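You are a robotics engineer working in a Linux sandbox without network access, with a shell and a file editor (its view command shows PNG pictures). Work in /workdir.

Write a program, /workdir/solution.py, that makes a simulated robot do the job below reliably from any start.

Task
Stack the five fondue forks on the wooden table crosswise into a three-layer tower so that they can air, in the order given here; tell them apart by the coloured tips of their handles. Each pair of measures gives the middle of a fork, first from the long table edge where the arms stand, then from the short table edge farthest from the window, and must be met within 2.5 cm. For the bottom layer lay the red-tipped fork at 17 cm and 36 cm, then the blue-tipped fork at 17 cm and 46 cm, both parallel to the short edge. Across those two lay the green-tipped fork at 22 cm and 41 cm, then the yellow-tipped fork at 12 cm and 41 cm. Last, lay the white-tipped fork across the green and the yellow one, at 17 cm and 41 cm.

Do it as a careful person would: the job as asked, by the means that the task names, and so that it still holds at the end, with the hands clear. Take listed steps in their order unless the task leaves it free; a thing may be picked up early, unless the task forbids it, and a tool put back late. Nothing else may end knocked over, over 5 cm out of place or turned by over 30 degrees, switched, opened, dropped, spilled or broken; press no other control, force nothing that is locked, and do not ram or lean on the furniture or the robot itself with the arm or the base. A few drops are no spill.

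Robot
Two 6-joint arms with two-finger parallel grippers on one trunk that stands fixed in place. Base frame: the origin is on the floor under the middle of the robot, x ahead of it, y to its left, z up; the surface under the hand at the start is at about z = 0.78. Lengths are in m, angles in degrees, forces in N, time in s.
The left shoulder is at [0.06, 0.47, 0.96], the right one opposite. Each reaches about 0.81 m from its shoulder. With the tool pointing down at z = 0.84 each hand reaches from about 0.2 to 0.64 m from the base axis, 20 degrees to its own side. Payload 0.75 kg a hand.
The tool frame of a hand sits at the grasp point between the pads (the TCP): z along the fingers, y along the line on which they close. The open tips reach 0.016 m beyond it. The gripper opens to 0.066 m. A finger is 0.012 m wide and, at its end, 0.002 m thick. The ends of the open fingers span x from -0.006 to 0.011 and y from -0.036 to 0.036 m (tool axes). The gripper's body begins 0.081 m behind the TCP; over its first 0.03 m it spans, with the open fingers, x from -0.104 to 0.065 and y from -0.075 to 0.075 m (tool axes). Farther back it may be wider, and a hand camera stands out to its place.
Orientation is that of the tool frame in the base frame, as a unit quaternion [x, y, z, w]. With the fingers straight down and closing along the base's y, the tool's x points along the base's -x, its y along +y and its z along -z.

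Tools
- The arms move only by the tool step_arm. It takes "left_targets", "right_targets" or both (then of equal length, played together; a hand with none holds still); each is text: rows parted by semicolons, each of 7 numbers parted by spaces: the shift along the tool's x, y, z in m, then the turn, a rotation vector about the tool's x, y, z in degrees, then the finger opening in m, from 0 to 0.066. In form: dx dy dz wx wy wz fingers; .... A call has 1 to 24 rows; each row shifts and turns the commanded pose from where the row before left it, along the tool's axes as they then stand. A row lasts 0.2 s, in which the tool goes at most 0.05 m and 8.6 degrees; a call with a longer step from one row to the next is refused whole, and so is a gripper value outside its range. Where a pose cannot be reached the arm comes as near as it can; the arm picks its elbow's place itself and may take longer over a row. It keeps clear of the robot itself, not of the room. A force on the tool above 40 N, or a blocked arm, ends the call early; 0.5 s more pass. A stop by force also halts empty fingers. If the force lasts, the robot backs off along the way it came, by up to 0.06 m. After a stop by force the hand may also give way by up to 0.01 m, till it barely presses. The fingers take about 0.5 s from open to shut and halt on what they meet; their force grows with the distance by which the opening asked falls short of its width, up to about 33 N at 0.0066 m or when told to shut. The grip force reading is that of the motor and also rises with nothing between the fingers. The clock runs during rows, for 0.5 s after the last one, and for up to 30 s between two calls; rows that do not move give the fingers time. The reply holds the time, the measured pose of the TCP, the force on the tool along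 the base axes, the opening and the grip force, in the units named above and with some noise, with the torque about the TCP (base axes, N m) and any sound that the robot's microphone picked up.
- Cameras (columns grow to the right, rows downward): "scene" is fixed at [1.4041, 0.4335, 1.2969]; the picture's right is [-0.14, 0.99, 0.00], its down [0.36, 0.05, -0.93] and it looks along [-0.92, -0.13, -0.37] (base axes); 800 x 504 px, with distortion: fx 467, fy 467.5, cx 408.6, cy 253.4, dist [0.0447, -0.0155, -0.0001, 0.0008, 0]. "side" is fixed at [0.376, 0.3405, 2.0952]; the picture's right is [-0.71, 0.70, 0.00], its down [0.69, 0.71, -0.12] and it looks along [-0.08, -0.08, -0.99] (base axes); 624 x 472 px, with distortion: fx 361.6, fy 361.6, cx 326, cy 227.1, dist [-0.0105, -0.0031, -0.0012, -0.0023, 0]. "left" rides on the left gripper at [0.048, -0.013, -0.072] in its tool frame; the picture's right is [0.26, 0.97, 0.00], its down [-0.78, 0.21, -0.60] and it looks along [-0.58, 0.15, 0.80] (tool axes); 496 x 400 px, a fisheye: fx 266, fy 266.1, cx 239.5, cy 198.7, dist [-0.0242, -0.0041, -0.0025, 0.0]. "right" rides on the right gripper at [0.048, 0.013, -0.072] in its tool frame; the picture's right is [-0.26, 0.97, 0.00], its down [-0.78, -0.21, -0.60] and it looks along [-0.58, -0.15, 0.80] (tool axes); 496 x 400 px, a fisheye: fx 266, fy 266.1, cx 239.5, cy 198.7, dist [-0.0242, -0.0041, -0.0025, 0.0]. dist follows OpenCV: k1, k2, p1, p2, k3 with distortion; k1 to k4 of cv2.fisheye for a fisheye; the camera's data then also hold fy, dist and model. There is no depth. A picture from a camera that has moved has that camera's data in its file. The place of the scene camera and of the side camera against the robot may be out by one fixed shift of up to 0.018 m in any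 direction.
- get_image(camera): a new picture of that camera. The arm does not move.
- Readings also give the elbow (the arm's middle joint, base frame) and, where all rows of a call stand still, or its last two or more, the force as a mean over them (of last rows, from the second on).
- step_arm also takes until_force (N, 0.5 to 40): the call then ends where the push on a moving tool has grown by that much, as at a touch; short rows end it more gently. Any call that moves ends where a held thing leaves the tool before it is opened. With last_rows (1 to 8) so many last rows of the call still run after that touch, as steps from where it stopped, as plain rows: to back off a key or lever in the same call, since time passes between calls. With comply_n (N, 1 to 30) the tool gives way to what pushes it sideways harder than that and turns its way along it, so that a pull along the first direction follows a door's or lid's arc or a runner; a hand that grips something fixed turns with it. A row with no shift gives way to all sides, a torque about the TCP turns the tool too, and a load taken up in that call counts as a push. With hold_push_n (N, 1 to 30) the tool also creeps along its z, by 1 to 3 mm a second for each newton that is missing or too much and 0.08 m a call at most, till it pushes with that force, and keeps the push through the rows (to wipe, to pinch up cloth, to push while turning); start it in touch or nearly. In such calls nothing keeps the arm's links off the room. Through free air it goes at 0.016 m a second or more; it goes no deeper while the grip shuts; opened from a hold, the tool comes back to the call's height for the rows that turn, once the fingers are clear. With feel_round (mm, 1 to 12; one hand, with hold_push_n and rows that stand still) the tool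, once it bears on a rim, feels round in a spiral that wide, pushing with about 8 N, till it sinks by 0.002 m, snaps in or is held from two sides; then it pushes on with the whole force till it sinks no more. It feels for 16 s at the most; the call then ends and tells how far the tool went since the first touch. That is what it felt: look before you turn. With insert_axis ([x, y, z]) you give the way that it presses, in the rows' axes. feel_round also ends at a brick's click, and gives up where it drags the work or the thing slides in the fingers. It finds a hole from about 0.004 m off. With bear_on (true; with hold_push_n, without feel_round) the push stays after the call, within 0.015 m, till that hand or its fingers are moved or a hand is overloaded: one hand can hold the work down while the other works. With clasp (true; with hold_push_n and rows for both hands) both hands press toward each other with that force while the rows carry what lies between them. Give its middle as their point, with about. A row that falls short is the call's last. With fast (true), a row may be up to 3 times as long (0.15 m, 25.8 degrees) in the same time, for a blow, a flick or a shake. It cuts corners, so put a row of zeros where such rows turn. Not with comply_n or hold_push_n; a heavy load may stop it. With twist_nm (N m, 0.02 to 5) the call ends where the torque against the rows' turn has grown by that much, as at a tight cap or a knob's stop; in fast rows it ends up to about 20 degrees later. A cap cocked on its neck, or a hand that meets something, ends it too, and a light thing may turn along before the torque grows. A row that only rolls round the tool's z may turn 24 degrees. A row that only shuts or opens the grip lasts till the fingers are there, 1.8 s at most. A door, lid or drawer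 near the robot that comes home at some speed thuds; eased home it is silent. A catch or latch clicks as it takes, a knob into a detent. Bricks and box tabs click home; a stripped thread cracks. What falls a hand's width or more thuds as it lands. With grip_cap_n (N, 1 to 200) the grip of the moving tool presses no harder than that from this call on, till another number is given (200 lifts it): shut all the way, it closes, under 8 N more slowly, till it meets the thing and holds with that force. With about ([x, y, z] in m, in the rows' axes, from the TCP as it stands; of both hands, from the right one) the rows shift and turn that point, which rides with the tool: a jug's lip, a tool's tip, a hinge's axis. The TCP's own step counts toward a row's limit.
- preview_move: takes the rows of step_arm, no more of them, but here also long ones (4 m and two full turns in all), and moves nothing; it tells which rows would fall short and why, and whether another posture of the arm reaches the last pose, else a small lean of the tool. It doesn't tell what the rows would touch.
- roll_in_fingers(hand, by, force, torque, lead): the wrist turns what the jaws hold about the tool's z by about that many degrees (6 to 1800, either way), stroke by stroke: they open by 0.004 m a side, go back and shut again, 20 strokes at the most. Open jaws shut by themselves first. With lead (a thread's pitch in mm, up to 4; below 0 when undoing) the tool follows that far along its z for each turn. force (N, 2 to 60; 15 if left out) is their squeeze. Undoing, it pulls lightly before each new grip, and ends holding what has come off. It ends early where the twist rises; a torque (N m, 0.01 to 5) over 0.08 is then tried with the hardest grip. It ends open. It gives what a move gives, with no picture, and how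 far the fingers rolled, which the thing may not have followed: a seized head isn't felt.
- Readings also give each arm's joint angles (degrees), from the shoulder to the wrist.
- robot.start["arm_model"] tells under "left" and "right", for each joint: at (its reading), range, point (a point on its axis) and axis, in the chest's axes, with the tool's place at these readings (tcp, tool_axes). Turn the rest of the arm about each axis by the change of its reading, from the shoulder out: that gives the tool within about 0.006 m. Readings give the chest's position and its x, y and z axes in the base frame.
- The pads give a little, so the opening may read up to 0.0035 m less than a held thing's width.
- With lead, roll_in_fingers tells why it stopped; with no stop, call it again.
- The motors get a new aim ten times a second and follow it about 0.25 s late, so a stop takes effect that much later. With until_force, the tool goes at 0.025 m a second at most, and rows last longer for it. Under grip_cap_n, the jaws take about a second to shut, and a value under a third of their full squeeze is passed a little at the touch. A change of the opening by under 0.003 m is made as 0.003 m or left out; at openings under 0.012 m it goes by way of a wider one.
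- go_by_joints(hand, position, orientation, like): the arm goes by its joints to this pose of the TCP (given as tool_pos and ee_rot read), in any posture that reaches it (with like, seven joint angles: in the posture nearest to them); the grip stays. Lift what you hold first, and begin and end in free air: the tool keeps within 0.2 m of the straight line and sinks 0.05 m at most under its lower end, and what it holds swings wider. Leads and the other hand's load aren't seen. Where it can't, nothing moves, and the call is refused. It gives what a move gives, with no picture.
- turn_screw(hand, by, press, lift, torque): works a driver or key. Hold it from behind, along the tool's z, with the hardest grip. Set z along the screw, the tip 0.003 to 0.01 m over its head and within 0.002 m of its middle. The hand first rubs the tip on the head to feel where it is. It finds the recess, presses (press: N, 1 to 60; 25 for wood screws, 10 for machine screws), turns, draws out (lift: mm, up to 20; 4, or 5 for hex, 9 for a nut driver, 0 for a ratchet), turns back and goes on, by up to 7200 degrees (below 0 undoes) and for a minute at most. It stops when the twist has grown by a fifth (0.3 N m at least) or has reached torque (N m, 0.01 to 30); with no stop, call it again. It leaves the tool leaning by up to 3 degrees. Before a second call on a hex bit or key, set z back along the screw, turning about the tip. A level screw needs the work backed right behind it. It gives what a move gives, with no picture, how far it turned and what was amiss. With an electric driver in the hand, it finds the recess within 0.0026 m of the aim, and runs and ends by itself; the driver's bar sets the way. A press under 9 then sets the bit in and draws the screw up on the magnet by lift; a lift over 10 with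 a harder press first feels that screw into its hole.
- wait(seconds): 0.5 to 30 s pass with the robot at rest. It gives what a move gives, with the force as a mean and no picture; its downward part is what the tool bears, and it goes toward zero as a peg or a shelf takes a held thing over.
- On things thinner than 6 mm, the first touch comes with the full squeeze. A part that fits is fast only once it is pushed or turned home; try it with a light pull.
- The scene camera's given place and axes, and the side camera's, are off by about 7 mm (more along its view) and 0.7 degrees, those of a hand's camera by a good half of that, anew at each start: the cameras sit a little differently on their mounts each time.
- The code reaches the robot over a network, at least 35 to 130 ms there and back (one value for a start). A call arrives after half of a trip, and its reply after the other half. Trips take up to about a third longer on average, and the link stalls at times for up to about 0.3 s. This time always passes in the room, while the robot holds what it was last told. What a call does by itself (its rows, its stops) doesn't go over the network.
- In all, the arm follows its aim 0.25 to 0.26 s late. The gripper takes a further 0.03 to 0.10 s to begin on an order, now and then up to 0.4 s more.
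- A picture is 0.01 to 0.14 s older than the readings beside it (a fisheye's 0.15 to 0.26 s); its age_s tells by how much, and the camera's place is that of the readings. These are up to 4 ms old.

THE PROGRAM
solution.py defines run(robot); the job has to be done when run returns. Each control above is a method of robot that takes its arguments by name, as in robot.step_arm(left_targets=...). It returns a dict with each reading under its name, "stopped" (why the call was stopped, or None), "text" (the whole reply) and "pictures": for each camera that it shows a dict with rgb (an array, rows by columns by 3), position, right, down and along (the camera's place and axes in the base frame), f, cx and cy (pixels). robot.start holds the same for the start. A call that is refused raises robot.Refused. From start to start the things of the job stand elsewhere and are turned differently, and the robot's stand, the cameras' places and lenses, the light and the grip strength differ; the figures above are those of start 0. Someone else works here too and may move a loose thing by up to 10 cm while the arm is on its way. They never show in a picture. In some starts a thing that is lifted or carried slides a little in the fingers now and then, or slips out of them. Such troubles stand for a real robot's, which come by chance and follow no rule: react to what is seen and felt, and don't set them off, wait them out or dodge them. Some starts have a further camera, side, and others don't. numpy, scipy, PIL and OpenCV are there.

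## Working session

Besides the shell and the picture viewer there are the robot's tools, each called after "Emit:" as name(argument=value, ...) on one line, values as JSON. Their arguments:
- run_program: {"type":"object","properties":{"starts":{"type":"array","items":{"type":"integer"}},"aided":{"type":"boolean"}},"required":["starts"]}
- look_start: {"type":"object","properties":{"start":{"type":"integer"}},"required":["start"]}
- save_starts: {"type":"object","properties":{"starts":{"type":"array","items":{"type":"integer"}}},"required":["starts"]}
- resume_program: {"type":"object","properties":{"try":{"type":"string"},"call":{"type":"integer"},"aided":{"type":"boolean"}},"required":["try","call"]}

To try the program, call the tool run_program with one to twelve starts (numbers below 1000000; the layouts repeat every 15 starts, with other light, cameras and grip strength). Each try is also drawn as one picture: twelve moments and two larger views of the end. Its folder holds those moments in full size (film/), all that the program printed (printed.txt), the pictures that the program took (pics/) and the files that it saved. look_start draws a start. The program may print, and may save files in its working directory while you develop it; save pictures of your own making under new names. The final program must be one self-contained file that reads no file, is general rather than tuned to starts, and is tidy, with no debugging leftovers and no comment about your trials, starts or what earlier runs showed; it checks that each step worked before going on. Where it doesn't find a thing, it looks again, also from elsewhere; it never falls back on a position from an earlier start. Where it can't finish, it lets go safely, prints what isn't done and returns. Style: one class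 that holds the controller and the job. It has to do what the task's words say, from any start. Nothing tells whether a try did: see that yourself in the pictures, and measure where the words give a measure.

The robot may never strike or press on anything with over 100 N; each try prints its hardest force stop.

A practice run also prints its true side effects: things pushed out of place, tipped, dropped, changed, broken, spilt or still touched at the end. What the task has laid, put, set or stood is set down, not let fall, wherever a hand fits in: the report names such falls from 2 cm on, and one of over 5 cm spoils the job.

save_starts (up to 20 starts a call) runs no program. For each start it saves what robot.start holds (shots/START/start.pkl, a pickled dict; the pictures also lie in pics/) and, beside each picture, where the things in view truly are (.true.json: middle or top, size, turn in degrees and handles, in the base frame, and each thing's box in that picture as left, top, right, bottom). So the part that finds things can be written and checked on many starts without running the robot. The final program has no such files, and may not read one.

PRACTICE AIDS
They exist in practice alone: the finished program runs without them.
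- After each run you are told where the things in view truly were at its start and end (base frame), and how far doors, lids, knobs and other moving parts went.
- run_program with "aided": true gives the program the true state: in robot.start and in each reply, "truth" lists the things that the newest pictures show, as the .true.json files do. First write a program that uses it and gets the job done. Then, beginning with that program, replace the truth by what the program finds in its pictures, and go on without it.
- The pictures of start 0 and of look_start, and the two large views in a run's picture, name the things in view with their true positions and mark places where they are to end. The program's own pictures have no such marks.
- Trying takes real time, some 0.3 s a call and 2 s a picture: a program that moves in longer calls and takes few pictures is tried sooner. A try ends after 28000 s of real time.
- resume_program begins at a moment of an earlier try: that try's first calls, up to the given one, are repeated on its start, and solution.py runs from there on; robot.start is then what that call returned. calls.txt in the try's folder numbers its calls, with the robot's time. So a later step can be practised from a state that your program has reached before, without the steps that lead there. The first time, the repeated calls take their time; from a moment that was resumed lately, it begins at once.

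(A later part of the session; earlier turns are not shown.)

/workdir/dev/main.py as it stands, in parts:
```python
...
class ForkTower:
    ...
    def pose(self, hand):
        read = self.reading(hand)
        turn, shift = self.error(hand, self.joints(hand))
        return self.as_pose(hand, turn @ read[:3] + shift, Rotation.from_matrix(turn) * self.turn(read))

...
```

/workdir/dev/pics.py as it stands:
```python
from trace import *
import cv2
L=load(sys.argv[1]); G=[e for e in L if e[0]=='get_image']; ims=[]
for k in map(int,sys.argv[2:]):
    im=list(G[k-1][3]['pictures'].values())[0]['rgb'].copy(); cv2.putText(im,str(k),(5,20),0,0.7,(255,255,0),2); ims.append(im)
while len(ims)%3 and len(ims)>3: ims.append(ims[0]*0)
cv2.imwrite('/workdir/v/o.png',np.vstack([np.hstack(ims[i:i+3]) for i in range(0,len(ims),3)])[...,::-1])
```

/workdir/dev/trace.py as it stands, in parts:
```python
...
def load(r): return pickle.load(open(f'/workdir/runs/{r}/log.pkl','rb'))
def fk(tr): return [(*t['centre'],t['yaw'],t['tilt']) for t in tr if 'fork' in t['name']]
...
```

View /workdir/v/o.png

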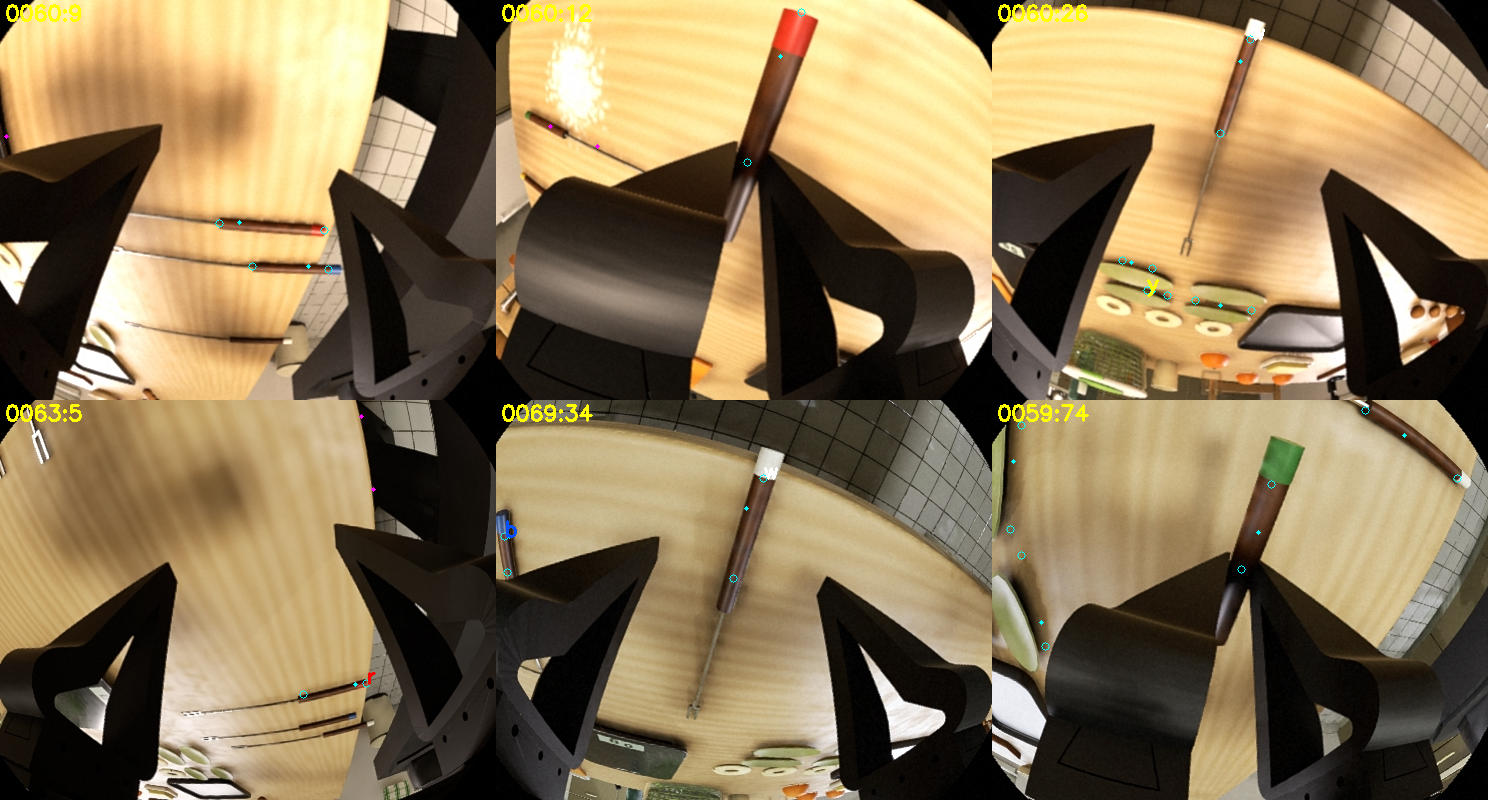

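Emit:
run_program(starts=[1,2,4,5,6,7,8,10,11,12,13,14], aided=true)

```text
start 1: the program ran to its end; ended at 280 s after 214 calls; force stops 0; side effects: none; picture: runs/007_start1/film.png
truly, at the start (base frame, m): fondue fork middle [0.376, 0.069, 0.785], turned 0.0 degrees; table edge top [0.39, 0.35, 0.78], turned 0.0 degrees; fondue fork middle [0.359, 0.166, 0.785], turned 0.0 degrees; fondue fork middle [0.432, -0.391, 0.785], turned 90.0 degrees; fondue fork middle [0.558, -0.352, 0.785], turned 90.0 degrees; fondue fork middle [0.391, 0.217, 0.785], turned 0.0 degrees; kitchen scale tare button middle [0.574, -0.005, 0.799], slid to -0.0 (shut 0.0, open 0.002); chicory leaf middle [0.546, 0.266, 0.785], turned -89.0 degrees; flake roller crank middle [0.684, -0.44, 0.882], turned to -0.0 degrees (shut 0.0, open 360.0); chicory leaf middle [0.6, 0.268, 0.785], turned -91.0 degrees; kitchen scale middle [0.66, 0.05, 0.789], turned -90.0 degrees; apple ring middle [0.672, 0.226, 0.784], turned -97.0 degrees; chicory leaf middle [0.541, 0.393, 0.785], turned -90.0 degrees; muesli bowl middle [0.78, -0.388, 0.808], turned 180.0 degrees
truly, at the end (base frame, m): fondue fork middle [0.425, -0.141, 0.785], turned 0.0 degrees; table edge top [0.39, 0.35, 0.78], turned 0.0 degrees; fondue fork middle [0.423, -0.043, 0.785], turned 0.0 degrees; fondue fork middle [0.473, -0.092, 0.789], turned 90.0 degrees; fondue fork middle [0.374, -0.09, 0.795], turned 90.0 degrees; fondue fork middle [0.424, -0.097, 0.796], turned -2.0 degrees; chicory leaf middle [0.541, 0.393, 0.785], turned -90.0 degrees; chicory leaf middle [0.546, 0.266, 0.785], turned -89.0 degrees; chicory leaf middle [0.602, 0.392, 0.785], turned -91.0 degrees; chicory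 leaf middle [0.6, 0.268, 0.785], turned -91.0 degrees; flake roller crank middle [0.684, -0.44, 0.882], turned to -0.0 degrees (shut 0.0, open 360.0); apple ring middle [0.673, 0.404, 0.784], turned -114.0 degrees; apple ring middle [0.672, 0.315, 0.784], turned -96.0 degrees; apple ring middle [0.672, 0.226, 0.784], turned -97.0 degrees; small baking sheet middle [0.64, 0.58, 0.789], turned 90.0 degrees
truly, parts that move: kitchen scale tare button slides from 0 (shut) to 2 (open) mm: -0 at the start, -0 to -0 on the way, -0 at the end; flake roller crank turns from 0 (shut) to 360 (open) degrees: -0 at the start, -0 to -0 on the way, -0 at the end
The tower stands.

start 2: the program ran to its end; ended at 299 s after 235 calls; force stops 0; side effects: none; picture: runs/007_start2/film.png
truly, at the start (base frame, m): fondue fork middle [0.349, 0.18, 0.785], turned 0.0 degrees; table edge top [0.39, 0.4, 0.78], turned 0.0 degrees; fondue fork middle [0.409, 0.211, 0.785], turned 0.0 degrees; fondue fork middle [0.434, -0.346, 0.785], turned 90.0 degrees; fondue fork middle [0.514, -0.356, 0.785], turned 90.0 degrees; fondue fork middle [0.387, 0.321, 0.785], turned 0.0 degrees; kitchen scale tare button middle [0.574, 0.045, 0.799], slid to -0.0 (shut 0.0, open 0.002); flake roller crank middle [0.684, -0.39, 0.882], turned to -0.0 degrees (shut 0.0, open 360.0); chicory leaf middle [0.546, 0.316, 0.785], turned -89.0 degrees; kitchen scale middle [0.66, 0.1, 0.789], turned -90.0 degrees; chicory leaf middle [0.6, 0.318, 0.785], turned -91.0 degrees; muesli bowl middle [0.78, -0.338, 0.808], turned 180.0 degrees; apple ring middle [0.672, 0.276, 0.784], turned -97.0 degrees
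truly, at the end (base frame, m): fondue fork middle [0.421, -0.093, 0.785], turned 0.0 degrees; table edge top [0.39, 0.4, 0.78], turned 0.0 degrees; fondue fork middle [0.424, 0.008, 0.785], turned 0.0 degrees; fondue fork middle [0.471, -0.039, 0.789], turned 90.0 degrees; fondue fork middle [0.371, -0.038, 0.795], turned 91.0 degrees; fondue fork middle [0.424, -0.043, 0.796], turned -1.0 degrees; chicory leaf middle [0.546, 0.316, 0.785], turned -89.0 degrees; chicory leaf middle [0.541, 0.443, 0.785], turned -90.0 degrees; chicory leaf middle [0.6, 0.318, 0.785], turned -91.0 degrees; chicory leaf middle [0.602, 0.442, 0.785], turned -91.0 degrees; flake roller crank middle [0.684, -0.39, 0.882], turned to -0.0 degrees (shut 0.0, open 360.0); apple ring middle [0.672, 0.365, 0.784], turned -96.0 degrees; apple ring middle [0.672, 0.276, 0.784], turned -97.0 degrees; apple ring middle [0.673, 0.454, 0.784], turned -114.0 degrees
truly, parts that move: kitchen scale tare button slides from 0 (shut) to 2 (open) mm: -0 at the start, -0 to -0 on the way, -0 at the end; flake roller crank turns from 0 (shut) to 360 (open) degrees: -0 at the start, -0 to -0 on the way, -0 at the end
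The tower stands.

start 4: the program ran to its end; ended at 273 s after 219 calls; force stops 0; side effects: none; picture: runs/007_start4/film.png
truly, at the start (base frame, m): fondue fork middle [0.345, 0.095, 0.785], turned 0.0 degrees; table edge top [0.39, 0.4, 0.78], turned 0.0 degrees; fondue fork middle [0.352, 0.224, 0.785], turned 0.0 degrees; fondue fork middle [0.378, -0.261, 0.785], turned 90.0 degrees; fondue fork middle [0.457, -0.288, 0.785], turned 90.0 degrees; fondue fork middle [0.378, 0.261, 0.785], turned 0.0 degrees; kitchen scale tare button middle [0.574, 0.045, 0.799], slid to -0.0 (shut 0.0, open 0.002); chicory leaf middle [0.546, 0.316, 0.785], turned -89.0 degrees; kitchen scale middle [0.66, 0.1, 0.789], turned -90.0 degrees; chicory leaf middle [0.6, 0.318, 0.785], turned -91.0 degrees
truly, at the end (base frame, m): fondue fork middle [0.426, -0.093, 0.785], turned 0.0 degrees; table edge top [0.39, 0.4, 0.78], turned 0.0 degrees; fondue fork middle [0.423, 0.013, 0.785], turned 0.0 degrees; fondue fork middle [0.471, -0.042, 0.789], turned 90.0 degrees; fondue fork middle [0.371, -0.042, 0.795], turned 90.0 degrees; fondue fork middle [0.422, -0.035, 0.796], turned 0.0 degrees; chicory leaf middle [0.546, 0.316, 0.785], turned -89.0 degrees; chicory leaf middle [0.541, 0.443, 0.785], turned -90.0 degrees; chicory leaf middle [0.6, 0.318, 0.785], turned -91.0 degrees; chicory leaf middle [0.602, 0.442, 0.785], turned -91.0 degrees; flake roller crank middle [0.684, -0.39, 0.882], turned to -0.0 degrees (shut 0.0, open 360.0); apple ring middle [0.672, 0.365, 0.784], turned -96.0 degrees; apple ring middle [0.672, 0.276, 0.784], turned -97.0 degrees; apple ring middle [0.673, 0.454, 0.784], turned -114.0 degrees
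truly, parts that move: kitchen scale tare button slides from 0 (shut) to 2 (open) mm: -0 at the start, -0 to -0 on the way, -0 at the end; flake roller crank turns from 0 (shut) to 360 (open) degrees: -0 at the start, -0 to -0 on the way, -0 at the end
The tower stands.

start 5: the program ran to its end; ended at 274 s after 225 calls; force stops 0; side effects: none; picture: runs/007_start5/film.png
truly, at the start (base frame, m): fondue fork middle [0.354, 0.26, 0.785], turned 0.0 degrees; table edge top [0.39, 0.45, 0.78], turned 0.0 degrees; fondue fork middle [0.359, 0.297, 0.785], turned 0.0 degrees; fondue fork middle [0.376, -0.314, 0.785], turned 90.0 degrees; fondue fork middle [0.422, -0.279, 0.785], turned 90.0 degrees; fondue fork middle [0.387, 0.434, 0.785], turned 0.0 degrees; kitchen scale tare button middle [0.574, 0.095, 0.799], slid to -0.0 (shut 0.0, open 0.002); chicory leaf middle [0.546, 0.366, 0.785], turned -89.0 degrees; kitchen scale middle [0.66, 0.15, 0.789], turned -90.0 degrees; chicory leaf middle [0.6, 0.368, 0.785], turned -91.0 degrees; flake roller crank middle [0.684, -0.34, 0.882], turned to -0.0 degrees (shut 0.0, open 360.0)
truly, at the end (base frame, m): fondue fork middle [0.422, -0.044, 0.785], turned 0.0 degrees; table edge top [0.39, 0.45, 0.78], turned 0.0 degrees; fondue fork middle [0.422, 0.056, 0.785], turned 0.0 degrees; fondue fork middle [0.472, 0.017, 0.789], turned 90.0 degrees; fondue fork middle [0.369, 0.014, 0.795], turned 91.0 degrees; fondue fork middle [0.421, 0.008, 0.796], turned 0.0 degrees; chicory leaf middle [0.546, 0.366, 0.785], turned -89.0 degrees; chicory leaf middle [0.541, 0.493, 0.785], turned -90.0 degrees; chicory leaf middle [0.6, 0.368, 0.785], turned -91.0 degrees; chicory leaf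 middle [0.602, 0.492, 0.785], turned -91.0 degrees; flake roller crank middle [0.684, -0.34, 0.882], turned to -0.0 degrees (shut 0.0, open 360.0); apple ring middle [0.672, 0.326, 0.784], turned -97.0 degrees; kitchen scale tare button middle [0.574, 0.095, 0.799], slid to -0.0 (shut 0.0, open 0.002); apple ring middle [0.672, 0.415, 0.784], turned -96.0 degrees; apple ring middle [0.673, 0.504, 0.784], turned -114.0 degrees
truly, parts that move: kitchen scale tare button slides from 0 (shut) to 2 (open) mm: -0 at the start, -0 to -0 on the way, -0 at the end; flake roller crank turns from 0 (shut) to 360 (open) degrees: -0 at the start, -0 to -0 on the way, -0 at the end
The tower stands.

start 6: the program ran to its end; ended at 297 s after 230 calls; force stops 0; side effects: none; picture: runs/007_start6/film.png
truly, at the start (base frame, m): fondue fork middle [0.339, 0.194, 0.785], turned 0.0 degrees; table edge top [0.34, 0.4, 0.78], turned 0.0 degrees; fondue fork middle [0.326, 0.221, 0.785], turned 0.0 degrees; fondue fork middle [0.373, -0.263, 0.785], turned 90.0 degrees; fondue fork middle [0.498, -0.267, 0.785], turned 90.0 degrees; fondue fork middle [0.315, 0.36, 0.785], turned 0.0 degrees; kitchen scale tare button middle [0.524, 0.045, 0.799], slid to -0.0 (shut 0.0, open 0.002); chicory leaf middle [0.496, 0.316, 0.785], turned -89.0 degrees; kitchen scale middle [0.61, 0.1, 0.789], turned -90.0 degrees; flake roller crank middle [0.634, -0.39, 0.882], turned to -0.0 degrees (shut 0.0, open 360.0); chicory leaf middle [0.55, 0.318, 0.785], turned -91.0 degrees; apple ring middle [0.622, 0.276, 0.784], turned -97.0 degrees; chicory leaf middle [0.491, 0.443, 0.785], turned -90.0 degrees; muesli bowl middle [0.73, -0.338, 0.808], turned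 180.0 degrees; apple ring middle [0.622, 0.365, 0.784], turned -96.0 degrees; chicory leaf middle [0.552, 0.442, 0.785], turned -91.0 degrees
truly, at the end (base frame, m): fondue fork middle [0.374, -0.092, 0.785], turned -1.0 degrees; table edge top [0.34, 0.4, 0.78], turned 0.0 degrees; fondue fork middle [0.375, 0.011, 0.785], turned 0.0 degrees; fondue fork middle [0.42, -0.039, 0.789], turned 90.0 degrees; fondue fork middle [0.322, -0.038, 0.795], turned 90.0 degrees; fondue fork middle [0.376, -0.043, 0.796], turned 0.0 degrees; chicory leaf middle [0.496, 0.316, 0.785], turned -89.0 degrees; chicory leaf middle [0.491, 0.443, 0.785], turned -90.0 degrees; chicory leaf middle [0.55, 0.318, 0.785], turned -91.0 degrees; chicory leaf middle [0.552, 0.442, 0.785], turned -91.0 degrees; flake roller crank middle [0.634, -0.39, 0.882], turned to -0.0 degrees (shut 0.0, open 360.0); apple ring middle [0.622, 0.365, 0.784], turned -96.0 degrees; apple ring middle [0.622, 0.276, 0.784], turned -97.0 degrees; apple ring middle [0.623, 0.454, 0.784], turned -114.0 degrees; kitchen scale tare button middle [0.524, 0.045, 0.799], slid to -0.0 (shut 0.0, open 0.002); small baking sheet middle [0.59, 0.63, 0.789], turned 90.0 degrees
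truly, parts that move: kitchen scale tare button slides from 0 (shut) to 2 (open) mm: -0 at the start, -0 to -0 on the way, -0 at the end; flake roller crank turns from 0 (shut) to 360 (open) degrees: -0 at the start, -0 to -0 on the way, -0 at the end
The tower stands.

start 7: the program ran to its end; ended at 391 s after 307 calls; force stops 0; side effects: none; picture: runs/007_start7/film.png
truly, at the start (base frame, m): fondue fork middle [0.364, 0.176, 0.785], turned 0.0 degrees; table edge top [0.39, 0.4, 0.78], turned 0.0 degrees; fondue fork middle [0.386, 0.268, 0.785], turned 0.0 degrees; fondue fork middle [0.411, -0.361, 0.785], turned 90.0 degrees; fondue fork middle [0.469, -0.349, 0.785], turned 90.0 degrees; fondue fork middle [0.345, 0.318, 0.785], turned 0.0 degrees; kitchen scale tare button middle [0.574, 0.045, 0.799], slid to -0.0 (shut 0.0, open 0.002); chicory leaf middle [0.546, 0.316, 0.785], turned -89.0 degrees; kitchen scale middle [0.66, 0.1, 0.789], turned -90.0 degrees; chicory leaf middle [0.6, 0.318, 0.785], turned -91.0 degrees; flake roller crank middle [0.684, -0.39, 0.882], turned to -0.0 degrees (shut 0.0, open 360.0); apple ring middle [0.672, 0.276, 0.784], turned -97.0 degrees; chicory leaf middle [0.541, 0.443, 0.785], turned -90.0 degrees
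truly, at the end (base frame, m): fondue fork middle [0.423, -0.093, 0.785], turned 0.0 degrees; table edge top [0.39, 0.4, 0.78], turned 0.0 degrees; fondue fork middle [0.421, -0.018, 0.785], turned -21.0 degrees; fondue fork middle [0.469, -0.037, 0.789], turned 91.0 degrees; fondue fork middle [0.398, 0.233, 0.785], turned 90.0 degrees; fondue fork middle [0.441, -0.21, 0.785], turned 1.0 degrees; chicory leaf middle [0.546, 0.316, 0.785], turned -89.0 degrees; chicory leaf middle [0.541, 0.443, 0.785], turned -90.0 degrees; chicory leaf middle [0.6, 0.318, 0.785], turned -91.0 degrees; chicory leaf middle [0.602, 0.442, 0.785], turned -91.0 degrees; flake roller crank middle [0.684, -0.39, 0.882], turned to -0.0 degrees (shut 0.0, open 360.0); apple ring middle [0.672, 0.365, 0.784], turned -96.0 degrees; apple ring middle [0.672, 0.276, 0.784], turned -97.0 degrees; apple ring middle [0.673, 0.454, 0.784], turned -114.0 degrees
truly, parts that move: kitchen scale tare button slides from 0 (shut) to 2 (open) mm: -0 at the start, -0 to -0 on the way, -0 at the end; flake roller crank turns from 0 (shut) to 360 (open) degrees: -0 at the start, -0 to -0 on the way, -0 at the end
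Not done (the green-tipped fork is out of reach); not laid: blue, green, yellow, white.

start 8: the program ran to its end; ended at 270 s after 218 calls; force stops 0; side effects: none; picture: runs/007_start8/film.png
truly, at the start (base frame, m): fondue fork middle [0.334, 0.108, 0.785], turned 0.0 degrees; table edge top [0.39, 0.4, 0.78], turned 0.0 degrees; fondue fork middle [0.351, 0.223, 0.785], turned 0.0 degrees; fondue fork middle [0.536, -0.317, 0.785], turned 90.0 degrees; fondue fork middle [0.562, -0.35, 0.785], turned 90.0 degrees; fondue fork middle [0.339, 0.311, 0.785], turned 0.0 degrees; kitchen scale tare button middle [0.574, 0.045, 0.799], slid to -0.0 (shut 0.0, open 0.002)
truly, at the end (base frame, m): fondue fork middle [0.42, -0.095, 0.785], turned 0.0 degrees; table edge top [0.39, 0.4, 0.78], turned 0.0 degrees; fondue fork middle [0.42, 0.006, 0.785], turned 0.0 degrees; fondue fork middle [0.466, -0.039, 0.789], turned 90.0 degrees; fondue fork middle [0.366, -0.041, 0.795], turned 90.0 degrees; fondue fork middle [0.42, -0.047, 0.796], turned 0.0 degrees; chicory leaf middle [0.546, 0.316, 0.785], turned -89.0 degrees; chicory leaf middle [0.541, 0.443, 0.785], turned -90.0 degrees; chicory leaf middle [0.6, 0.318, 0.785], turned -91.0 degrees; chicory leaf middle [0.602, 0.442, 0.785], turned -91.0 degrees; flake roller crank middle [0.684, -0.39, 0.882], turned to -0.0 degrees (shut 0.0, open 360.0); apple ring middle [0.672, 0.365, 0.784], turned -96.0 degrees; apple ring middle [0.672, 0.276, 0.784], turned -97.0 degrees; apple ring middle [0.673, 0.454, 0.784], turned -114.0 degrees
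truly, parts that move: kitchen scale tare button slides from 0 (shut) to 2 (open) mm: -0 at the start, -0 to -0 on the way, -0 at the end; flake roller crank turns from 0 (shut) to 360 (open) degrees: -0 at the start, -0 to -0 on the way, -0 at the end
The tower stands.

start 10: the program ran to its end; ended at 270 s after 216 calls; force stops 0; side effects: none; picture: runs/007_start10/film.png
truly, at the start (base frame, m): fondue fork middle [0.391, 0.218, 0.785], turned 0.0 degrees; table edge top [0.39, 0.45, 0.78], turned 0.0 degrees; fondue fork middle [0.417, 0.242, 0.785], turned 0.0 degrees; fondue fork middle [0.459, -0.286, 0.785], turned 90.0 degrees; fondue fork middle [0.549, -0.287, 0.785], turned 90.0 degrees; fondue fork middle [0.424, 0.275, 0.785], turned 0.0 degrees; kitchen scale tare button middle [0.574, 0.095, 0.799], slid to -0.0 (shut 0.0, open 0.002); chicory leaf middle [0.546, 0.366, 0.785], turned -89.0 degrees; kitchen scale middle [0.66, 0.15, 0.789], turned -90.0 degrees; flake roller crank middle [0.684, -0.34, 0.882], turned to -0.0 degrees (shut 0.0, open 360.0); chicory leaf middle [0.6, 0.368, 0.785], turned -91.0 degrees
truly, at the end (base frame, m): fondue fork middle [0.424, -0.04, 0.785], turned 0.0 degrees; table edge top [0.39, 0.45, 0.78], turned 0.0 degrees; fondue fork middle [0.423, 0.059, 0.785], turned 0.0 degrees; fondue fork middle [0.472, 0.012, 0.789], turned 90.0 degrees; fondue fork middle [0.37, 0.012, 0.795], turned 90.0 degrees; fondue fork middle [0.422, 0.01, 0.796], turned 0.0 degrees; chicory leaf middle [0.546, 0.366, 0.785], turned -89.0 degrees; chicory leaf middle [0.541, 0.493, 0.785], turned -90.0 degrees; chicory leaf middle [0.6, 0.368, 0.785], turned -91.0 degrees; chicory leaf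 middle [0.602, 0.492, 0.785], turned -91.0 degrees; flake roller crank middle [0.684, -0.34, 0.882], turned to -0.0 degrees (shut 0.0, open 360.0); apple ring middle [0.672, 0.326, 0.784], turned -97.0 degrees; apple ring middle [0.672, 0.415, 0.784], turned -96.0 degrees; kitchen scale tare button middle [0.574, 0.095, 0.799], slid to -0.0 (shut 0.0, open 0.002); apple ring middle [0.673, 0.504, 0.784], turned -114.0 degrees
truly, parts that move: kitchen scale tare button slides from 0 (shut) to 2 (open) mm: -0 at the start, -0 to -0 on the way, -0 at the end; flake roller crank turns from 0 (shut) to 360 (open) degrees: -0 at the start, -0 to -0 on the way, -0 at the end
The tower stands.

start 11: the program ran to its end; ended at 342 s after 261 calls; force stops 0; side effects: none; picture: runs/007_start11/film.png
truly, at the start (base frame, m): fondue fork middle [0.387, 0.12, 0.785], turned 0.0 degrees; table edge top [0.44, 0.4, 0.78], turned 0.0 degrees; fondue fork middle [0.437, 0.253, 0.785], turned 0.0 degrees; fondue fork middle [0.471, -0.311, 0.785], turned 90.0 degrees; fondue fork middle [0.623, -0.264, 0.785], turned 90.0 degrees; fondue fork middle [0.411, 0.318, 0.785], turned 0.0 degrees; kitchen scale tare button middle [0.624, 0.045, 0.799], slid to -0.0 (shut 0.0, open 0.002); chicory leaf middle [0.596, 0.316, 0.785], turned -89.0 degrees; kitchen scale middle [0.71, 0.1, 0.789], turned -90.0 degrees; chicory leaf middle [0.65, 0.318, 0.785], turned -91.0 degrees
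truly, at the end (base frame, m): fondue fork middle [0.474, -0.092, 0.785], turned 0.0 degrees; table edge top [0.44, 0.4, 0.78], turned 0.0 degrees; fondue fork middle [0.477, 0.009, 0.785], turned 1.0 degrees; fondue fork middle [0.523, -0.036, 0.789], turned 90.0 degrees; fondue fork middle [0.42, -0.037, 0.795], turned 90.0 degrees; fondue fork middle [0.475, -0.039, 0.796], turned 1.0 degrees; chicory leaf middle [0.596, 0.316, 0.785], turned -89.0 degrees; chicory leaf middle [0.591, 0.443, 0.785], turned -90.0 degrees; chicory leaf middle [0.65, 0.318, 0.785], turned -91.0 degrees; chicory leaf middle [0.652, 0.442, 0.785], turned -91.0 degrees; flake roller crank middle [0.734, -0.39, 0.882], turned to -0.0 degrees (shut 0.0, open 360.0)
truly, parts that move: kitchen scale tare button slides from 0 (shut) to 2 (open) mm: -0 at the start, -0 to -0 on the way, -0 at the end; flake roller crank turns from 0 (shut) to 360 (open) degrees: -0 at the start, -0 to -0 on the way, -0 at the end
Stopped with the yellow-tipped fork: stopped in row 6 (right hand): the held thing left the tool; the commanded pose is now the measured one
The tower stands.

start 12: the program ran to its end; ended at 275 s after 213 calls; force stops 0; side effects: none; picture: runs/007_start12/film.png
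truly, at the start (base frame, m): fondue fork middle [0.405, 0.181, 0.785], turned 0.0 degrees; table edge top [0.39, 0.45, 0.78], turned 0.0 degrees; fondue fork middle [0.347, 0.266, 0.785], turned 0.0 degrees; fondue fork middle [0.508, -0.266, 0.785], turned 90.0 degrees; fondue fork middle [0.555, -0.301, 0.785], turned 90.0 degrees; fondue fork middle [0.345, 0.351, 0.785], turned 0.0 degrees; kitchen scale tare button middle [0.574, 0.095, 0.799], slid to -0.0 (shut 0.0, open 0.002); chicory leaf middle [0.546, 0.366, 0.785], turned -89.0 degrees; kitchen scale middle [0.66, 0.15, 0.789], turned -90.0 degrees; chicory leaf middle [0.6, 0.368, 0.785], turned -91.0 degrees; apple ring middle [0.672, 0.326, 0.784], turned -97.0 degrees; chicory leaf middle [0.541, 0.493, 0.785], turned -90.0 degrees; apple ring middle [0.672, 0.415, 0.784], turned -96.0 degrees; chicory leaf middle [0.602, 0.492, 0.785], turned -91.0 degrees; flake roller crank middle [0.684, -0.34, 0.882], turned to -0.0 degrees (shut 0.0, open 360.0)
truly, at the end (base frame, m): fondue fork middle [0.423, -0.041, 0.785], turned 1.0 degrees; table edge top [0.39, 0.45, 0.78], turned 0.0 degrees; fondue fork middle [0.421, 0.061, 0.785], turned 0.0 degrees; fondue fork middle [0.468, 0.012, 0.789], turned 90.0 degrees; fondue fork middle [0.37, 0.014, 0.795], turned 90.0 degrees; fondue fork middle [0.423, 0.009, 0.796], turned 0.0 degrees; chicory leaf middle [0.546, 0.366, 0.785], turned -89.0 degrees; chicory leaf middle [0.541, 0.493, 0.785], turned -90.0 degrees; chicory leaf middle [0.6, 0.368, 0.785], turned -91.0 degrees; chicory leaf middle [0.602, 0.492, 0.785], turned -91.0 degrees; flake roller crank middle [0.684, -0.34, 0.882], turned to -0.0 degrees (shut 0.0, open 360.0); apple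 ring middle [0.672, 0.326, 0.784], turned -97.0 degrees; apple ring middle [0.672, 0.415, 0.784], turned -96.0 degrees; kitchen scale tare button middle [0.574, 0.095, 0.799], slid to -0.0 (shut 0.0, open 0.002); apple ring middle [0.673, 0.504, 0.784], turned -114.0 degrees
truly, parts that move: kitchen scale tare button slides from 0 (shut) to 2 (open) mm: -0 at the start, -0 to -0 on the way, -0 at the end; flake roller crank turns from 0 (shut) to 360 (open) degrees: -0 at the start, -0 to -0 on the way, -0 at the end
The tower stands.

start 13: the program ran to its end; ended at 338 s after 256 calls; force stops 1, the hardest at 40 N; side effects: none; picture: runs/007_start13/film.png
truly, at the start (base frame, m): fondue fork middle [0.351, 0.153, 0.785], turned 0.0 degrees; table edge top [0.39, 0.45, 0.78], turned 0.0 degrees; fondue fork middle [0.413, 0.181, 0.785], turned 0.0 degrees; fondue fork middle [0.394, -0.193, 0.785], turned 90.0 degrees; fondue fork middle [0.585, -0.25, 0.785], turned 90.0 degrees; fondue fork middle [0.346, 0.318, 0.785], turned 0.0 degrees; kitchen scale tare button middle [0.574, 0.095, 0.799], slid to -0.0 (shut 0.0, open 0.002); chicory leaf middle [0.546, 0.366, 0.785], turned -89.0 degrees; kitchen scale middle [0.66, 0.15, 0.789], turned -90.0 degrees; chicory leaf middle [0.6, 0.368, 0.785], turned -91.0 degrees; apple ring middle [0.672, 0.326, 0.784], turned -97.0 degrees; chicory leaf middle [0.541, 0.493, 0.785], turned -90.0 degrees; apple ring middle [0.672, 0.415, 0.784], turned -96.0 degrees; chicory leaf middle [0.602, 0.492, 0.785], turned -91.0 degrees
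truly, at the end (base frame, m): fondue fork middle [0.421, -0.044, 0.785], turned -2.0 degrees; table edge top [0.39, 0.45, 0.78], turned 0.0 degrees; fondue fork middle [0.421, 0.058, 0.785], turned -2.0 degrees; fondue fork middle [0.466, 0.007, 0.789], turned 90.0 degrees; fondue fork middle [0.371, 0.013, 0.795], turned 90.0 degrees; fondue fork middle [0.421, 0.008, 0.796], turned -2.0 degrees; chicory leaf middle [0.546, 0.366, 0.785], turned -89.0 degrees; chicory leaf middle [0.541, 0.493, 0.785], turned -90.0 degrees; chicory leaf middle [0.6, 0.368, 0.785], turned -91.0 degrees; chicory leaf middle [0.602, 0.492, 0.785], turned -91.0 degrees; flake roller crank middle [0.684, -0.339, 0.882], turned to -1.2 degrees (shut 0.0, open 360.0); apple ring middle [0.672, 0.326, 0.784], turned -97.0 degrees; apple ring middle [0.672, 0.415, 0.784], turned -96.0 degrees; kitchen scale tare button middle [0.574, 0.095, 0.799], slid to -0.0 (shut 0.0, open 0.002); apple ring middle [0.673, 0.504, 0.784], turned -114.0 degrees
truly, parts that move: kitchen scale tare button slides from 0 (shut) to 2 (open) mm: -0 at the start, -0 to -0 on the way, -0 at the end; flake roller crank turns from 0 (shut) to 360 (open) degrees: -0 at the start, -3.9 to -0 on the way, -1.2 at the end
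Stopped with the yellow-tipped fork: stopped in row 4 (right hand): the force on the tool passed its limit at 40 N (the readings are from after the stop); the commanded pose is now the measured one
The tower stands.

start 14: the program ran to its end; ended at 286 s after 225 calls; force stops 0; side effects: none; picture: runs/007_start14/film.png
truly, at the start (base frame, m): fondue fork middle [0.405, 0.079, 0.785], turned 0.0 degrees; table edge top [0.39, 0.4, 0.78], turned 0.0 degrees; fondue fork middle [0.356, 0.209, 0.785], turned 0.0 degrees; fondue fork middle [0.438, -0.347, 0.785], turned 90.0 degrees; fondue fork middle [0.52, -0.263, 0.785], turned 90.0 degrees; fondue fork middle [0.344, 0.255, 0.785], turned 0.0 degrees; kitchen scale tare button middle [0.574, 0.045, 0.799], slid to -0.0 (shut 0.0, open 0.002); flake roller crank middle [0.684, -0.39, 0.882], turned to -0.0 degrees (shut 0.0, open 360.0); chicory leaf middle [0.546, 0.316, 0.785], turned -89.0 degrees
truly, at the end (base frame, m): fondue fork middle [0.422, -0.092, 0.785], turned 1.0 degrees; table edge top [0.39, 0.4, 0.78], turned 0.0 degrees; fondue fork middle [0.419, 0.006, 0.785], turned -1.0 degrees; fondue fork middle [0.47, -0.038, 0.789], turned 91.0 degrees; fondue fork middle [0.369, -0.04, 0.795], turned 91.0 degrees; fondue fork middle [0.422, -0.048, 0.796], turned 0.0 degrees; chicory leaf middle [0.546, 0.316, 0.785], turned -89.0 degrees; chicory leaf middle [0.541, 0.443, 0.785], turned -90.0 degrees; chicory leaf middle [0.6, 0.318, 0.785], turned -91.0 degrees; chicory leaf middle [0.602, 0.442, 0.785], turned -91.0 degrees; flake roller crank middle [0.684, -0.39, 0.882], turned to -0.0 degrees (shut 0.0, open 360.0); apple ring middle [0.672, 0.365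, 0.784], turned -96.0 degrees; apple ring middle [0.672, 0.276, 0.784], turned -97.0 degrees; apple ring middle [0.673, 0.454, 0.784], turned -114.0 degrees
truly, parts that move: kitchen scale tare button slides from 0 (shut) to 2 (open) mm: -0 at the start, -0 to -0 on the way, -0 at the end; flake roller crank turns from 0 (shut) to 360 (open) degrees: -0 at the start, -0 to -0 on the way, -0 at the end
The tower stands.
```

```bash
cd /workdir/dev; cp main.py main_v3.py; python score.py 007; python trace.py 007_start7 195 400 0 | cut -c1-200
```

```text
007_start1 table [-3. -2.] -0.3 Fz 13.6 err [ 5 -1] [ 3 -3] [ 3 -2] [4 0] [ 4 -7]
     T -70 L1 | T -69 L2 | T -70 L3 | T -71 L4 | T -68 L5 |
007_start10 table [ 1. -0.] -0.1 Fz 23.1 err [4 0] [ 3 -1] [2 2] [0 2] [2 0]
     miss@39 T -69 L1 | T -66 L2 | T -70 L3 | T -69 L4 | T -70 L5 |
007_start11 table [-0. -2.] -0.0 Fz 20.2 err [ 4 -2] [ 7 -1] [3 4] [0 3] [5 1]
     sear:y T None L1 | T -68 L2 | T -69 L3 | STOP@238 L3 | T -68 L4 | T -66 L5 |
007_start12 table [-7. -3.] -0.3 Fz 17.1 err [ 3 -1] [1 1] [-2  2] [0 4] [ 3 -1]
     T None L1 | T -68 L2 | T -69 L3 | T -70 L4 | T -70 L5 |
007_start13 table [-0.  1.] -0.2 Fz 25.8 err [ 1 -4] [ 1 -2] [-4 -3] [1 3] [ 1 -2]
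     T None L1 | T -68 L2 | T -69 L3 | STOP@188 L3 | miss@197 free:y T -67 L3 | T -70 L4 | T -69 L5 |
007_start14 table [-5. -1.] -0.1 Fz 19.6 err [ 2 -2] [-1 -4] [0 2] [-1  0] [ 2 -8]
     sear:y T -68 L1 | T -70 L2 | T -70 L3 | T -70 L4 | T -71 L5 |
007_start2 table [-2. -2.] 0.0 Fz 18.2 err [ 1 -3] [ 4 -2] [1 1] [1 2] [ 4 -3]
     sear:r miss@49 T None L1 | T -69 L2 | T -70 L3 | T -70 L4 | T -66 L5 |
007_start4 table [1. 0.] -0.1 Fz 20.6 err [ 6 -3] [3 3] [ 1 -2] [ 1 -2] [2 5]
     T -69 L1 | T -67 L2 | T -71 L3 | T -70 L4 | T -71 L5 |
007_start5 table [ 2. -3.] 0.2 Fz 16.2 err [ 2 -4] [ 2 -4] [2 7] [-1  4] [ 1 -2]
     T None L1 | sear:b miss@92 T -67 L2 | T -70 L3 | T -69 L4 | T -69 L5 |
007_start6 table [-0. -2.] -0.0 Fz 21.7 err [ 4 -2] [5 1] [0 1] [2 2] [ 6 -3]
     sear:y T None L1 | T -68 L2 | sear:g miss@164 T -71 L3 | T -70 L4 | T -70 L5 |
007_start7 table [ 1. -2.] 0.2 Fz 26.6 err [ 3 -3] [  1 -28] [-1  3] [ 28 273] [  21 -170]
     miss@43 T -70 L1 | T -69 L2 | T -69 L3 | T -68 L4 | T -68 L1 | free:w T None L1 | free:y T None L1 | free:g
007_start8 table [-2. -1.] 0.0 Fz 23.9 err [ 0 -5] [ 0 -4] [-4  1] [-4 -1] [ 0 -7]
     T -68 L1 | T -69 L2 | T -70 L3 | T None L4 | T -69 L5 |
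     take -> True
206 put ['yellow']
     in_hand -> -0.06834231532137632
224 inspect []
    pic 27 r [0.329 -0.115 0.9069 89 10.7 1.4] {'blue': '0.421 0.009 -0', 'green': '0.473 -0.040 89', 'red': '0.420 -0.094 -0', 'yellow': '0.371 -0.037 90'}
    laid 4
227 take ['white']
    pic 28 l [0.269 0.312 0.8906 1 -0.7 -2.8] {'white': '0.344 0.317 1'}
    pic 29 l [0.268 0.312 0.8180 1 -0.3 -2.3] {'white': '0.343 0.316 1'}
     take -> True
254 put ['white']
     in_hand -> -0.06792518020598576
277 inspect []
    pic 31 l [0.350 -0.053 0.9218 89 0.7 28.9] {'blue': '0.420 -0.019 -20', 'green': '0.471 -0.042 91', 'red': '0.420 -0.096 0', 'white': '0.420 -0.051 -3', 'yellow': '0.372 -0.040 91'}
    pic 32 l [0.351 0.016 0.8718 1 -0.2 0.9] {'blue': '0.420 -0.017 -20', 'red': '0.421 -0.095 0', 'white': '0.422 -0.049 -2', 'yellow': '0.373 -0.039 91'}
    laid 1
286 free_place ['white']
    -> right -0.07 0.0 [0.352 -0.046 0.7990 -2 0.0 0.0] [0.370 -0.212 0.7850 0 0.0 0.0]
286 take ['white']
    pic 33 r [0.346 -0.044 0.9032 -1 1.1 -0.3] {'blue': '0.418 -0.016 -21', 'green': '0.469 -0.036 90', 'red': '0.418 -0.093 0', 'white': '0.420 -0.049 -3', 'yellow': '0.371 -0.037 91'}
    pic 34 r [0.344 -0.045 0.8324 -3 -0.3 0.1] {'blue': '0.418 -0.018 -22', 'green': '0.469 -0.038 90', 'red': '0.419 -0.095 0', 'white': '0.421 -0.050 -2'}
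     take -> True
313 put ['white']
     in_hand -> None
330 inspect []
    pic 36 r [0.331 -0.114 0.9216 89 9.7 -0.3] {'blue': '0.420 -0.017 -21', 'green': '0.473 -0.039 89', 'red': '0.421 -0.094 0', 'yellow': '0.373 -0.038 91'}
    laid 1
336 free_place ['yellow']
    -> left -0.085 22.6 [0.374 -0.123 0.7950 91 -12.0 24.0] [0.399 0.144 0.7850 90 0.0 24.0]
336 take ['yellow']
    pic 37 l [0.361 -0.068 0.8791 91 -13.6 22.8] {'blue': '0.419 -0.018 -20', 'green': '0.471 -0.041 91', 'red': '0.419 -0.096 0', 'yellow': '0.372 -0.040 91'}
    pic 38 l [0.366 -0.102 0.8254 91 -12.3 24.1] {'blue': '0.419 -0.018 -20', 'green': '0.470 -0.041 91', 'yellow': '0.371 -0.040 91'}
     take -> True
364 put ['yellow']
     in_hand -> None
382 inspect []
    pic 40 l [0.353 -0.048 0.9419 91 -1.2 29.0] {'blue': '0.420 -0.019 -20', 'green': '0.471 -0.042 91', 'red': '0.420 -0.096 0', 'white': '0.440 -0.214 2', 'yellow': '0.398 0.230 90'}
    laid 1
386 free_place ['green']
```

```bash
cd /workdir/dev; python trace.py 007_start7 254 279 2 | cut -c1-200; python - <<'E'
from trace import *
L=load('007_start7'); t=0
for e in L[1:]:
    if e[0]=='step_arm': t=e[3]['time_s']
    if 250<t<283 and e[0] in('truth','get_image'): print(t,e[0],e[1][-1],fk(e[2] if e[0]=='truth' else e[3]['truth']))
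E
python trace.py 007_start13 172 200 2 | cut -c1-200; python pics.py 007_start7 40 41 42 43 44 45
```

```text
       rise l [0.269 0.320 0.8400 1 0.9 -1.2] lag [-2.  7. -5.] F [-1.2, 0.9, -11.4] 0.0099
     take -> True
        truth [(0.337, 0.323, 0.837, 1.0, 2), (0.422, 0.009, 0.785, 0.0, 0)]
254 put ['white']
       put l [0.355 -0.036 0.8436 0 -9.5 -3.3] lag [ 6. 10. -1.] F [-13.9, 24.3, -1.4] 0.0097
     in_hand -> -0.06792518020598576
        truth [(0.369, -0.034, 0.795, 90.0, 0), (0.419, -0.04, 0.817, -2.0, 18)]
       put l [0.354 -0.042 0.8238 -0 -10.1 -2.9] lag [7. 8. 3.] F [-3.6, 4.6, 5.8] 0.0099
       settle l [0.352 -0.043 0.8181 0 -10.6 -2.0] lag [7. 6. 4.] F [-2.9, 5.2, 3.4] 0.0099
       settle l [0.351 -0.042 0.8167 0 -10.1 -1.8] lag [6. 5. 4.] F [-5.7, 7.4, 2.8] 0.0099
        truth [(0.369, -0.034, 0.795, 90.0, 0), (0.418, -0.044, 0.8, -1.0, 12)]
       lower l [0.351 -0.042 0.8088 0 -10.0 -1.9] lag [6. 5. 6.] F [-0.5, -1.4, 7.2] 0.0099
       lower l [0.353 -0.044 0.8083 -0 -10.6 -2.1] lag [ 7.  4. 11.] F [-0.8, 0.7, 9.6] 0.0099
       lower l [0.353 -0.045 0.8052 0 -10.7 -2.1] lag [ 7.  2. 13.] F [-2.6, 3.6, 11.0] 0.0099
       lower l [0.353 -0.046 0.8035 0 -10.9 -2.2] lag [ 7.  1. 15.] F [0.3, -1.7, 11.2] 0.0099
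       lower l [0.353 -0.046 0.8024 0 -11.1 -2.2] lag [ 7.  1. 16.] F [1.9, -6.1, 13.7] 0.0099
       lower l [0.353 -0.047 0.8024 0 -11.3 -2.2] lag [ 7.  0. 19.] F [-1.9, 1.4, 15.7] 0.0099
       lower l [0.353 -0.047 0.8024 0 -11.3 -2.2] lag [ 7.  0. 13.] F [-1.0, 0.4, 10.0] 0.0099
       fingers l [0.353 -0.047 0.8027 0 -11.3 -2.2] lag [ 7.  0. 13.] F [-2.0, 3.3, -0.5] 0.0339
        truth [(0.371, -0.035, 0.795, 91.0, 0), (0.422, -0.045, 0.796, 2.0, 3)]
       rise l [0.346 -0.034 0.8025 0 -7.7 -0.4] lag [  1.  13. -22.] F [-3.2, 6.1, -6.9] 0.0339
       rise l [0.347 -0.035 0.8329 0 -7.3 -0.2] lag [  1.  12. -27.] F [-1.6, 2.5, -8.8] 0.0339
        truth [(0.371, -0.035, 0.795, 91.0, 0), (0.421, -0.018, 0.785, -21.0, 0)]
277 inspect []
       rise l [0.347 -0.035 0.8498 0 -7.3 -0.2] lag [  2.  12. -27.] F [-1.2, 3.0, -8.4] 0.0339
251.0 truth fingers [(0.423, -0.093, 0.785, 0.0, 0), (0.422, 0.009, 0.785, 0.0, 0), (0.469, -0.036, 0.789, 90.0, 0), (0.369, -0.034, 0.795, 90.0, 0), (0.345, 0.317, 0.785, 1.0, 0)]
254.0 truth take [(0.423, -0.093, 0.785, 0.0, 0), (0.422, 0.009, 0.785, 0.0, 0), (0.469, -0.036, 0.789, 90.0, 0), (0.369, -0.034, 0.795, 90.0, 0), (0.337, 0.323, 0.837, 1.0, 2)]
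258.1 get_image in_hand [(0.423, -0.093, 0.785, 0.0, 0), (0.421, -0.015, 0.785, -18.0, 0), (0.469, -0.037, 0.789, 90.0, 0), (0.369, -0.034, 0.795, 90.0, 0), (0.419, -0.04, 0.817, -2.0, 18)]
258.1 truth in_hand [(0.423, -0.093, 0.785, 0.0, 0), (0.421, -0.015, 0.785, -18.0, 0), (0.469, -0.037, 0.789, 90.0, 0), (0.369, -0.034, 0.795, 90.0, 0), (0.419, -0.04, 0.817, -2.0, 18)]
262.3 truth settle [(0.423, -0.093, 0.785, 0.0, 0), (0.42, -0.018, 0.785, -21.0, 0), (0.469, -0.037, 0.789, 91.0, 0), (0.369, -0.034, 0.795, 90.0, 0), (0.418, -0.044, 0.8, -1.0, 12)]
273.3 truth fingers [(0.424, -0.093, 0.785, 0.0, 0), (0.421, -0.018, 0.785, -21.0, 0), (0.469, -0.037, 0.789, 91.0, 0), (0.371, -0.035, 0.795, 91.0, 0), (0.422, -0.045, 0.796, 2.0, 3)]
276.6 truth put [(0.424, -0.093, 0.785, 0.0, 0), (0.421, -0.018, 0.785, -21.0, 0), (0.469, -0.037, 0.789, 91.0, 0), (0.371, -0.035, 0.795, 91.0, 0), (0.422, -0.049, 0.796, -3.0, 3)]
281.9 get_image inspect [(0.424, -0.093, 0.785, 0.0, 0), (0.421, -0.018, 0.785, -21.0, 0), (0.469, -0.037, 0.789, 91.0, 0), (0.371, -0.035, 0.795, 91.0, 0), (0.422, -0.049, 0.796, -3.0, 3)]
       fingers r [0.470 -0.062 0.8001 90 -7.5 -3.3] lag [-2.  3. -7.] F [-6.9, -7.2, -3.5] 0.0338
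        truth [(0.421, -0.044, 0.785, -2.0, 0), (0.466, 0.007, 0.789, 90.0, 0)]
       rise r [0.468 -0.064 0.8222 90 -6.7 -2.5] lag [ -4.   1. -20.] F [0.2, -1.4, -8.3] 0.0338
       rise r [0.469 -0.063 0.8353 90 -6.7 -2.5] lag [ -4.   2. -19.] F [-0.8, -0.9, -8.5] 0.0338
        truth [(0.421, -0.044, 0.785, -2.0, 0), (0.466, 0.007, 0.789, 90.0, 0)]
176 inspect []
       rise r [0.469 -0.063 0.8503 90 -6.6 -2.5] lag [ -3.   2. -19.] F [-0.4, 0.2, -8.1] 0.0338
       travel r [0.332 -0.060 0.9072 90 11.0 0.9] lag [ 2.  4. -9.] F [15.1, 20.2, -1.8] 0.0658
    pic 21 r [0.332 -0.060 0.9072 90 11.0 0.9] {'green': '0.470 0.008 90', 'red': '0.420 -0.040 -2', 'blue': '0.422 0.064 -2'}
    laid 3
179 take ['yellow']
       travel r [0.587 -0.325 0.8833 89 -4.0 -0.9] lag [2. 6. 2.] F [-18.7, -4.6, 0.3] 0.0658
    pic 22 r [0.587 -0.325 0.8833 89 -4.0 -0.9] {'yellow': '0.590 -0.247 90'}
       settle r [0.592 -0.319 0.8371 89 -3.4 -0.3] lag [ 5.  8. 19.] F [-16.9, -3.5, 14.8] 0.0644
       settle r [0.592 -0.318 0.8360 89 -3.6 -0.3] lag [ 8. 12. 35.] F [-21.1, -4.5, 25.8] 0.0633
   STOP 188.2 stopped in row 4 (right hand): the force on the tool passed its limit at 40 N (the readings are from after the stop); the commanded pose is now the measured one
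188 recover ['yellow']
188 inspect []
       rise r [0.589 -0.317 0.8381 90 -2.7 -0.0] lag [ 0.  4. -8.] F [-5.7, -1.9, -7.2] 0.0658
       rise r [0.588 -0.318 0.8439 90 -2.2 0.1] lag [ -1.   3. -14.] F [-0.2, 1.0, -8.9] 0.0658
       travel r [0.327 -0.065 0.9240 90 11.2 0.2] lag [-1. -1.  7.] F [-13.1, -17.5, -3.0] 0.0658
    pic 23 r [0.327 -0.065 0.9240 90 11.2 0.2] {'green': '0.470 0.008 90', 'red': '0.420 -0.041 -2', 'blue': '0.422 0.063 -2'}
    laid 3
194 take ['yellow']
       travel r [0.590 -0.324 0.8907 91 -4.8 0.1] lag [3. 4. 9.] F [-23.2, -5.5, -1.3] 0.0658
    pic 24 r [0.590 -0.324 0.8907 91 -4.8 0.1] {'yellow': '0.658 -0.223 96'}
     take -> False
        truth [(0.65, -0.227, 0.785, 96.0, 0), (0.421, -0.044, 0.785, -2.0, 0)]
197 free_place ['yellow']
    -> right -0.07 25.0 [0.665 -0.292 0.7850 96 -20.0 -2.0] [0.480 -0.350 0.7850 90 0.0 -2.0]
197 take ['yellow']Traceback (most recent call last):
  File "/workdir/dev/pics.py", line 5, in <module>
    im=list(G[k-1][3]['pictures'].values())[0]['rgb'].copy(); cv2.putText(im,str(k),(5,20),0,0.7,(255,255,0),2); ims.append(im)
            ~^^^^^
IndexError: list index out of range
```

```bash
cd /workdir/dev; cat > slides.py <<'E'
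from trace import *
import glob,os
for d in sorted(sum((glob.glob(f'/workdir/runs/{a}*') for a in sys.argv[1:]),[])):
    run=os.path.basename(d); L=load(run); o=[]; n=0
    for e in L[1:]:
        if e[0]=='get_image': n+=1
        if e[0]=='step_arm': h=list(e[2])[0].split('_')[0]; r=e[3]
        if e[0]=='leave': pose=e[3]['pose'][h]
        if e[0]=='truth' and e[1][-1] in('take','in_hand') and r[h+'_opening']<0.015:
            F=[f for f in fk(e[2]) if f[2]>0.801]
            o.append(('| ' if e[1][-1]=='take' else '')+('%.0f/%d'%((F[0][2]-pose[2])*1000,F[0][4]) if F else '-')+('(%d)'%n if e[1][-1]=='in_hand' and (not F or F[0][2]-pose[2]<-0.008) else ''))
    print(run,*o)
E
python slides.py 006 007; python - <<'E'
from trace import *
import cv2
ims=[]
for run,ks in(('007_start7',(26,30,35)),('007_start13',(22,24,25))):
    L=load(run); G=[e for e in L if e[0]=='get_image']
    for k in ks:
        im=list(G[k-1][3]['pictures'].values())[0]['rgb'].copy(); cv2.putText(im,run[9:]+':'+str(k),(5,20),0,0.7,(255,255,0),2); ims.append(im)
cv2.imwrite('/workdir/v/o.png',np.vstack([np.hstack(ims[i:i+3]) for i in range(0,len(ims),3)])[...,::-1])
print([t for t in G[21][3]['truth'] if 'crank' in t['name']])
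E
```

```text
[{'name': 'flake roller crank', 'centre': [0.684, -0.34, 0.882], 'handles': [[0.673, -0.34, 0.87]], 'moves': 'turns', 'axis': [-1.0, 0.0, 0.0], 'pivot': [0.734, -0.34, 0.945], 'now': -0.0, 'shut_open': [0.0, 360.0]}]Traceback (most recent call last):
  File "/workdir/dev/slides.py", line 8, in <module>
    if e[0]=='leave': pose=e[3]['pose'][h]
                                        ^
NameError: name 'h' is not defined
```

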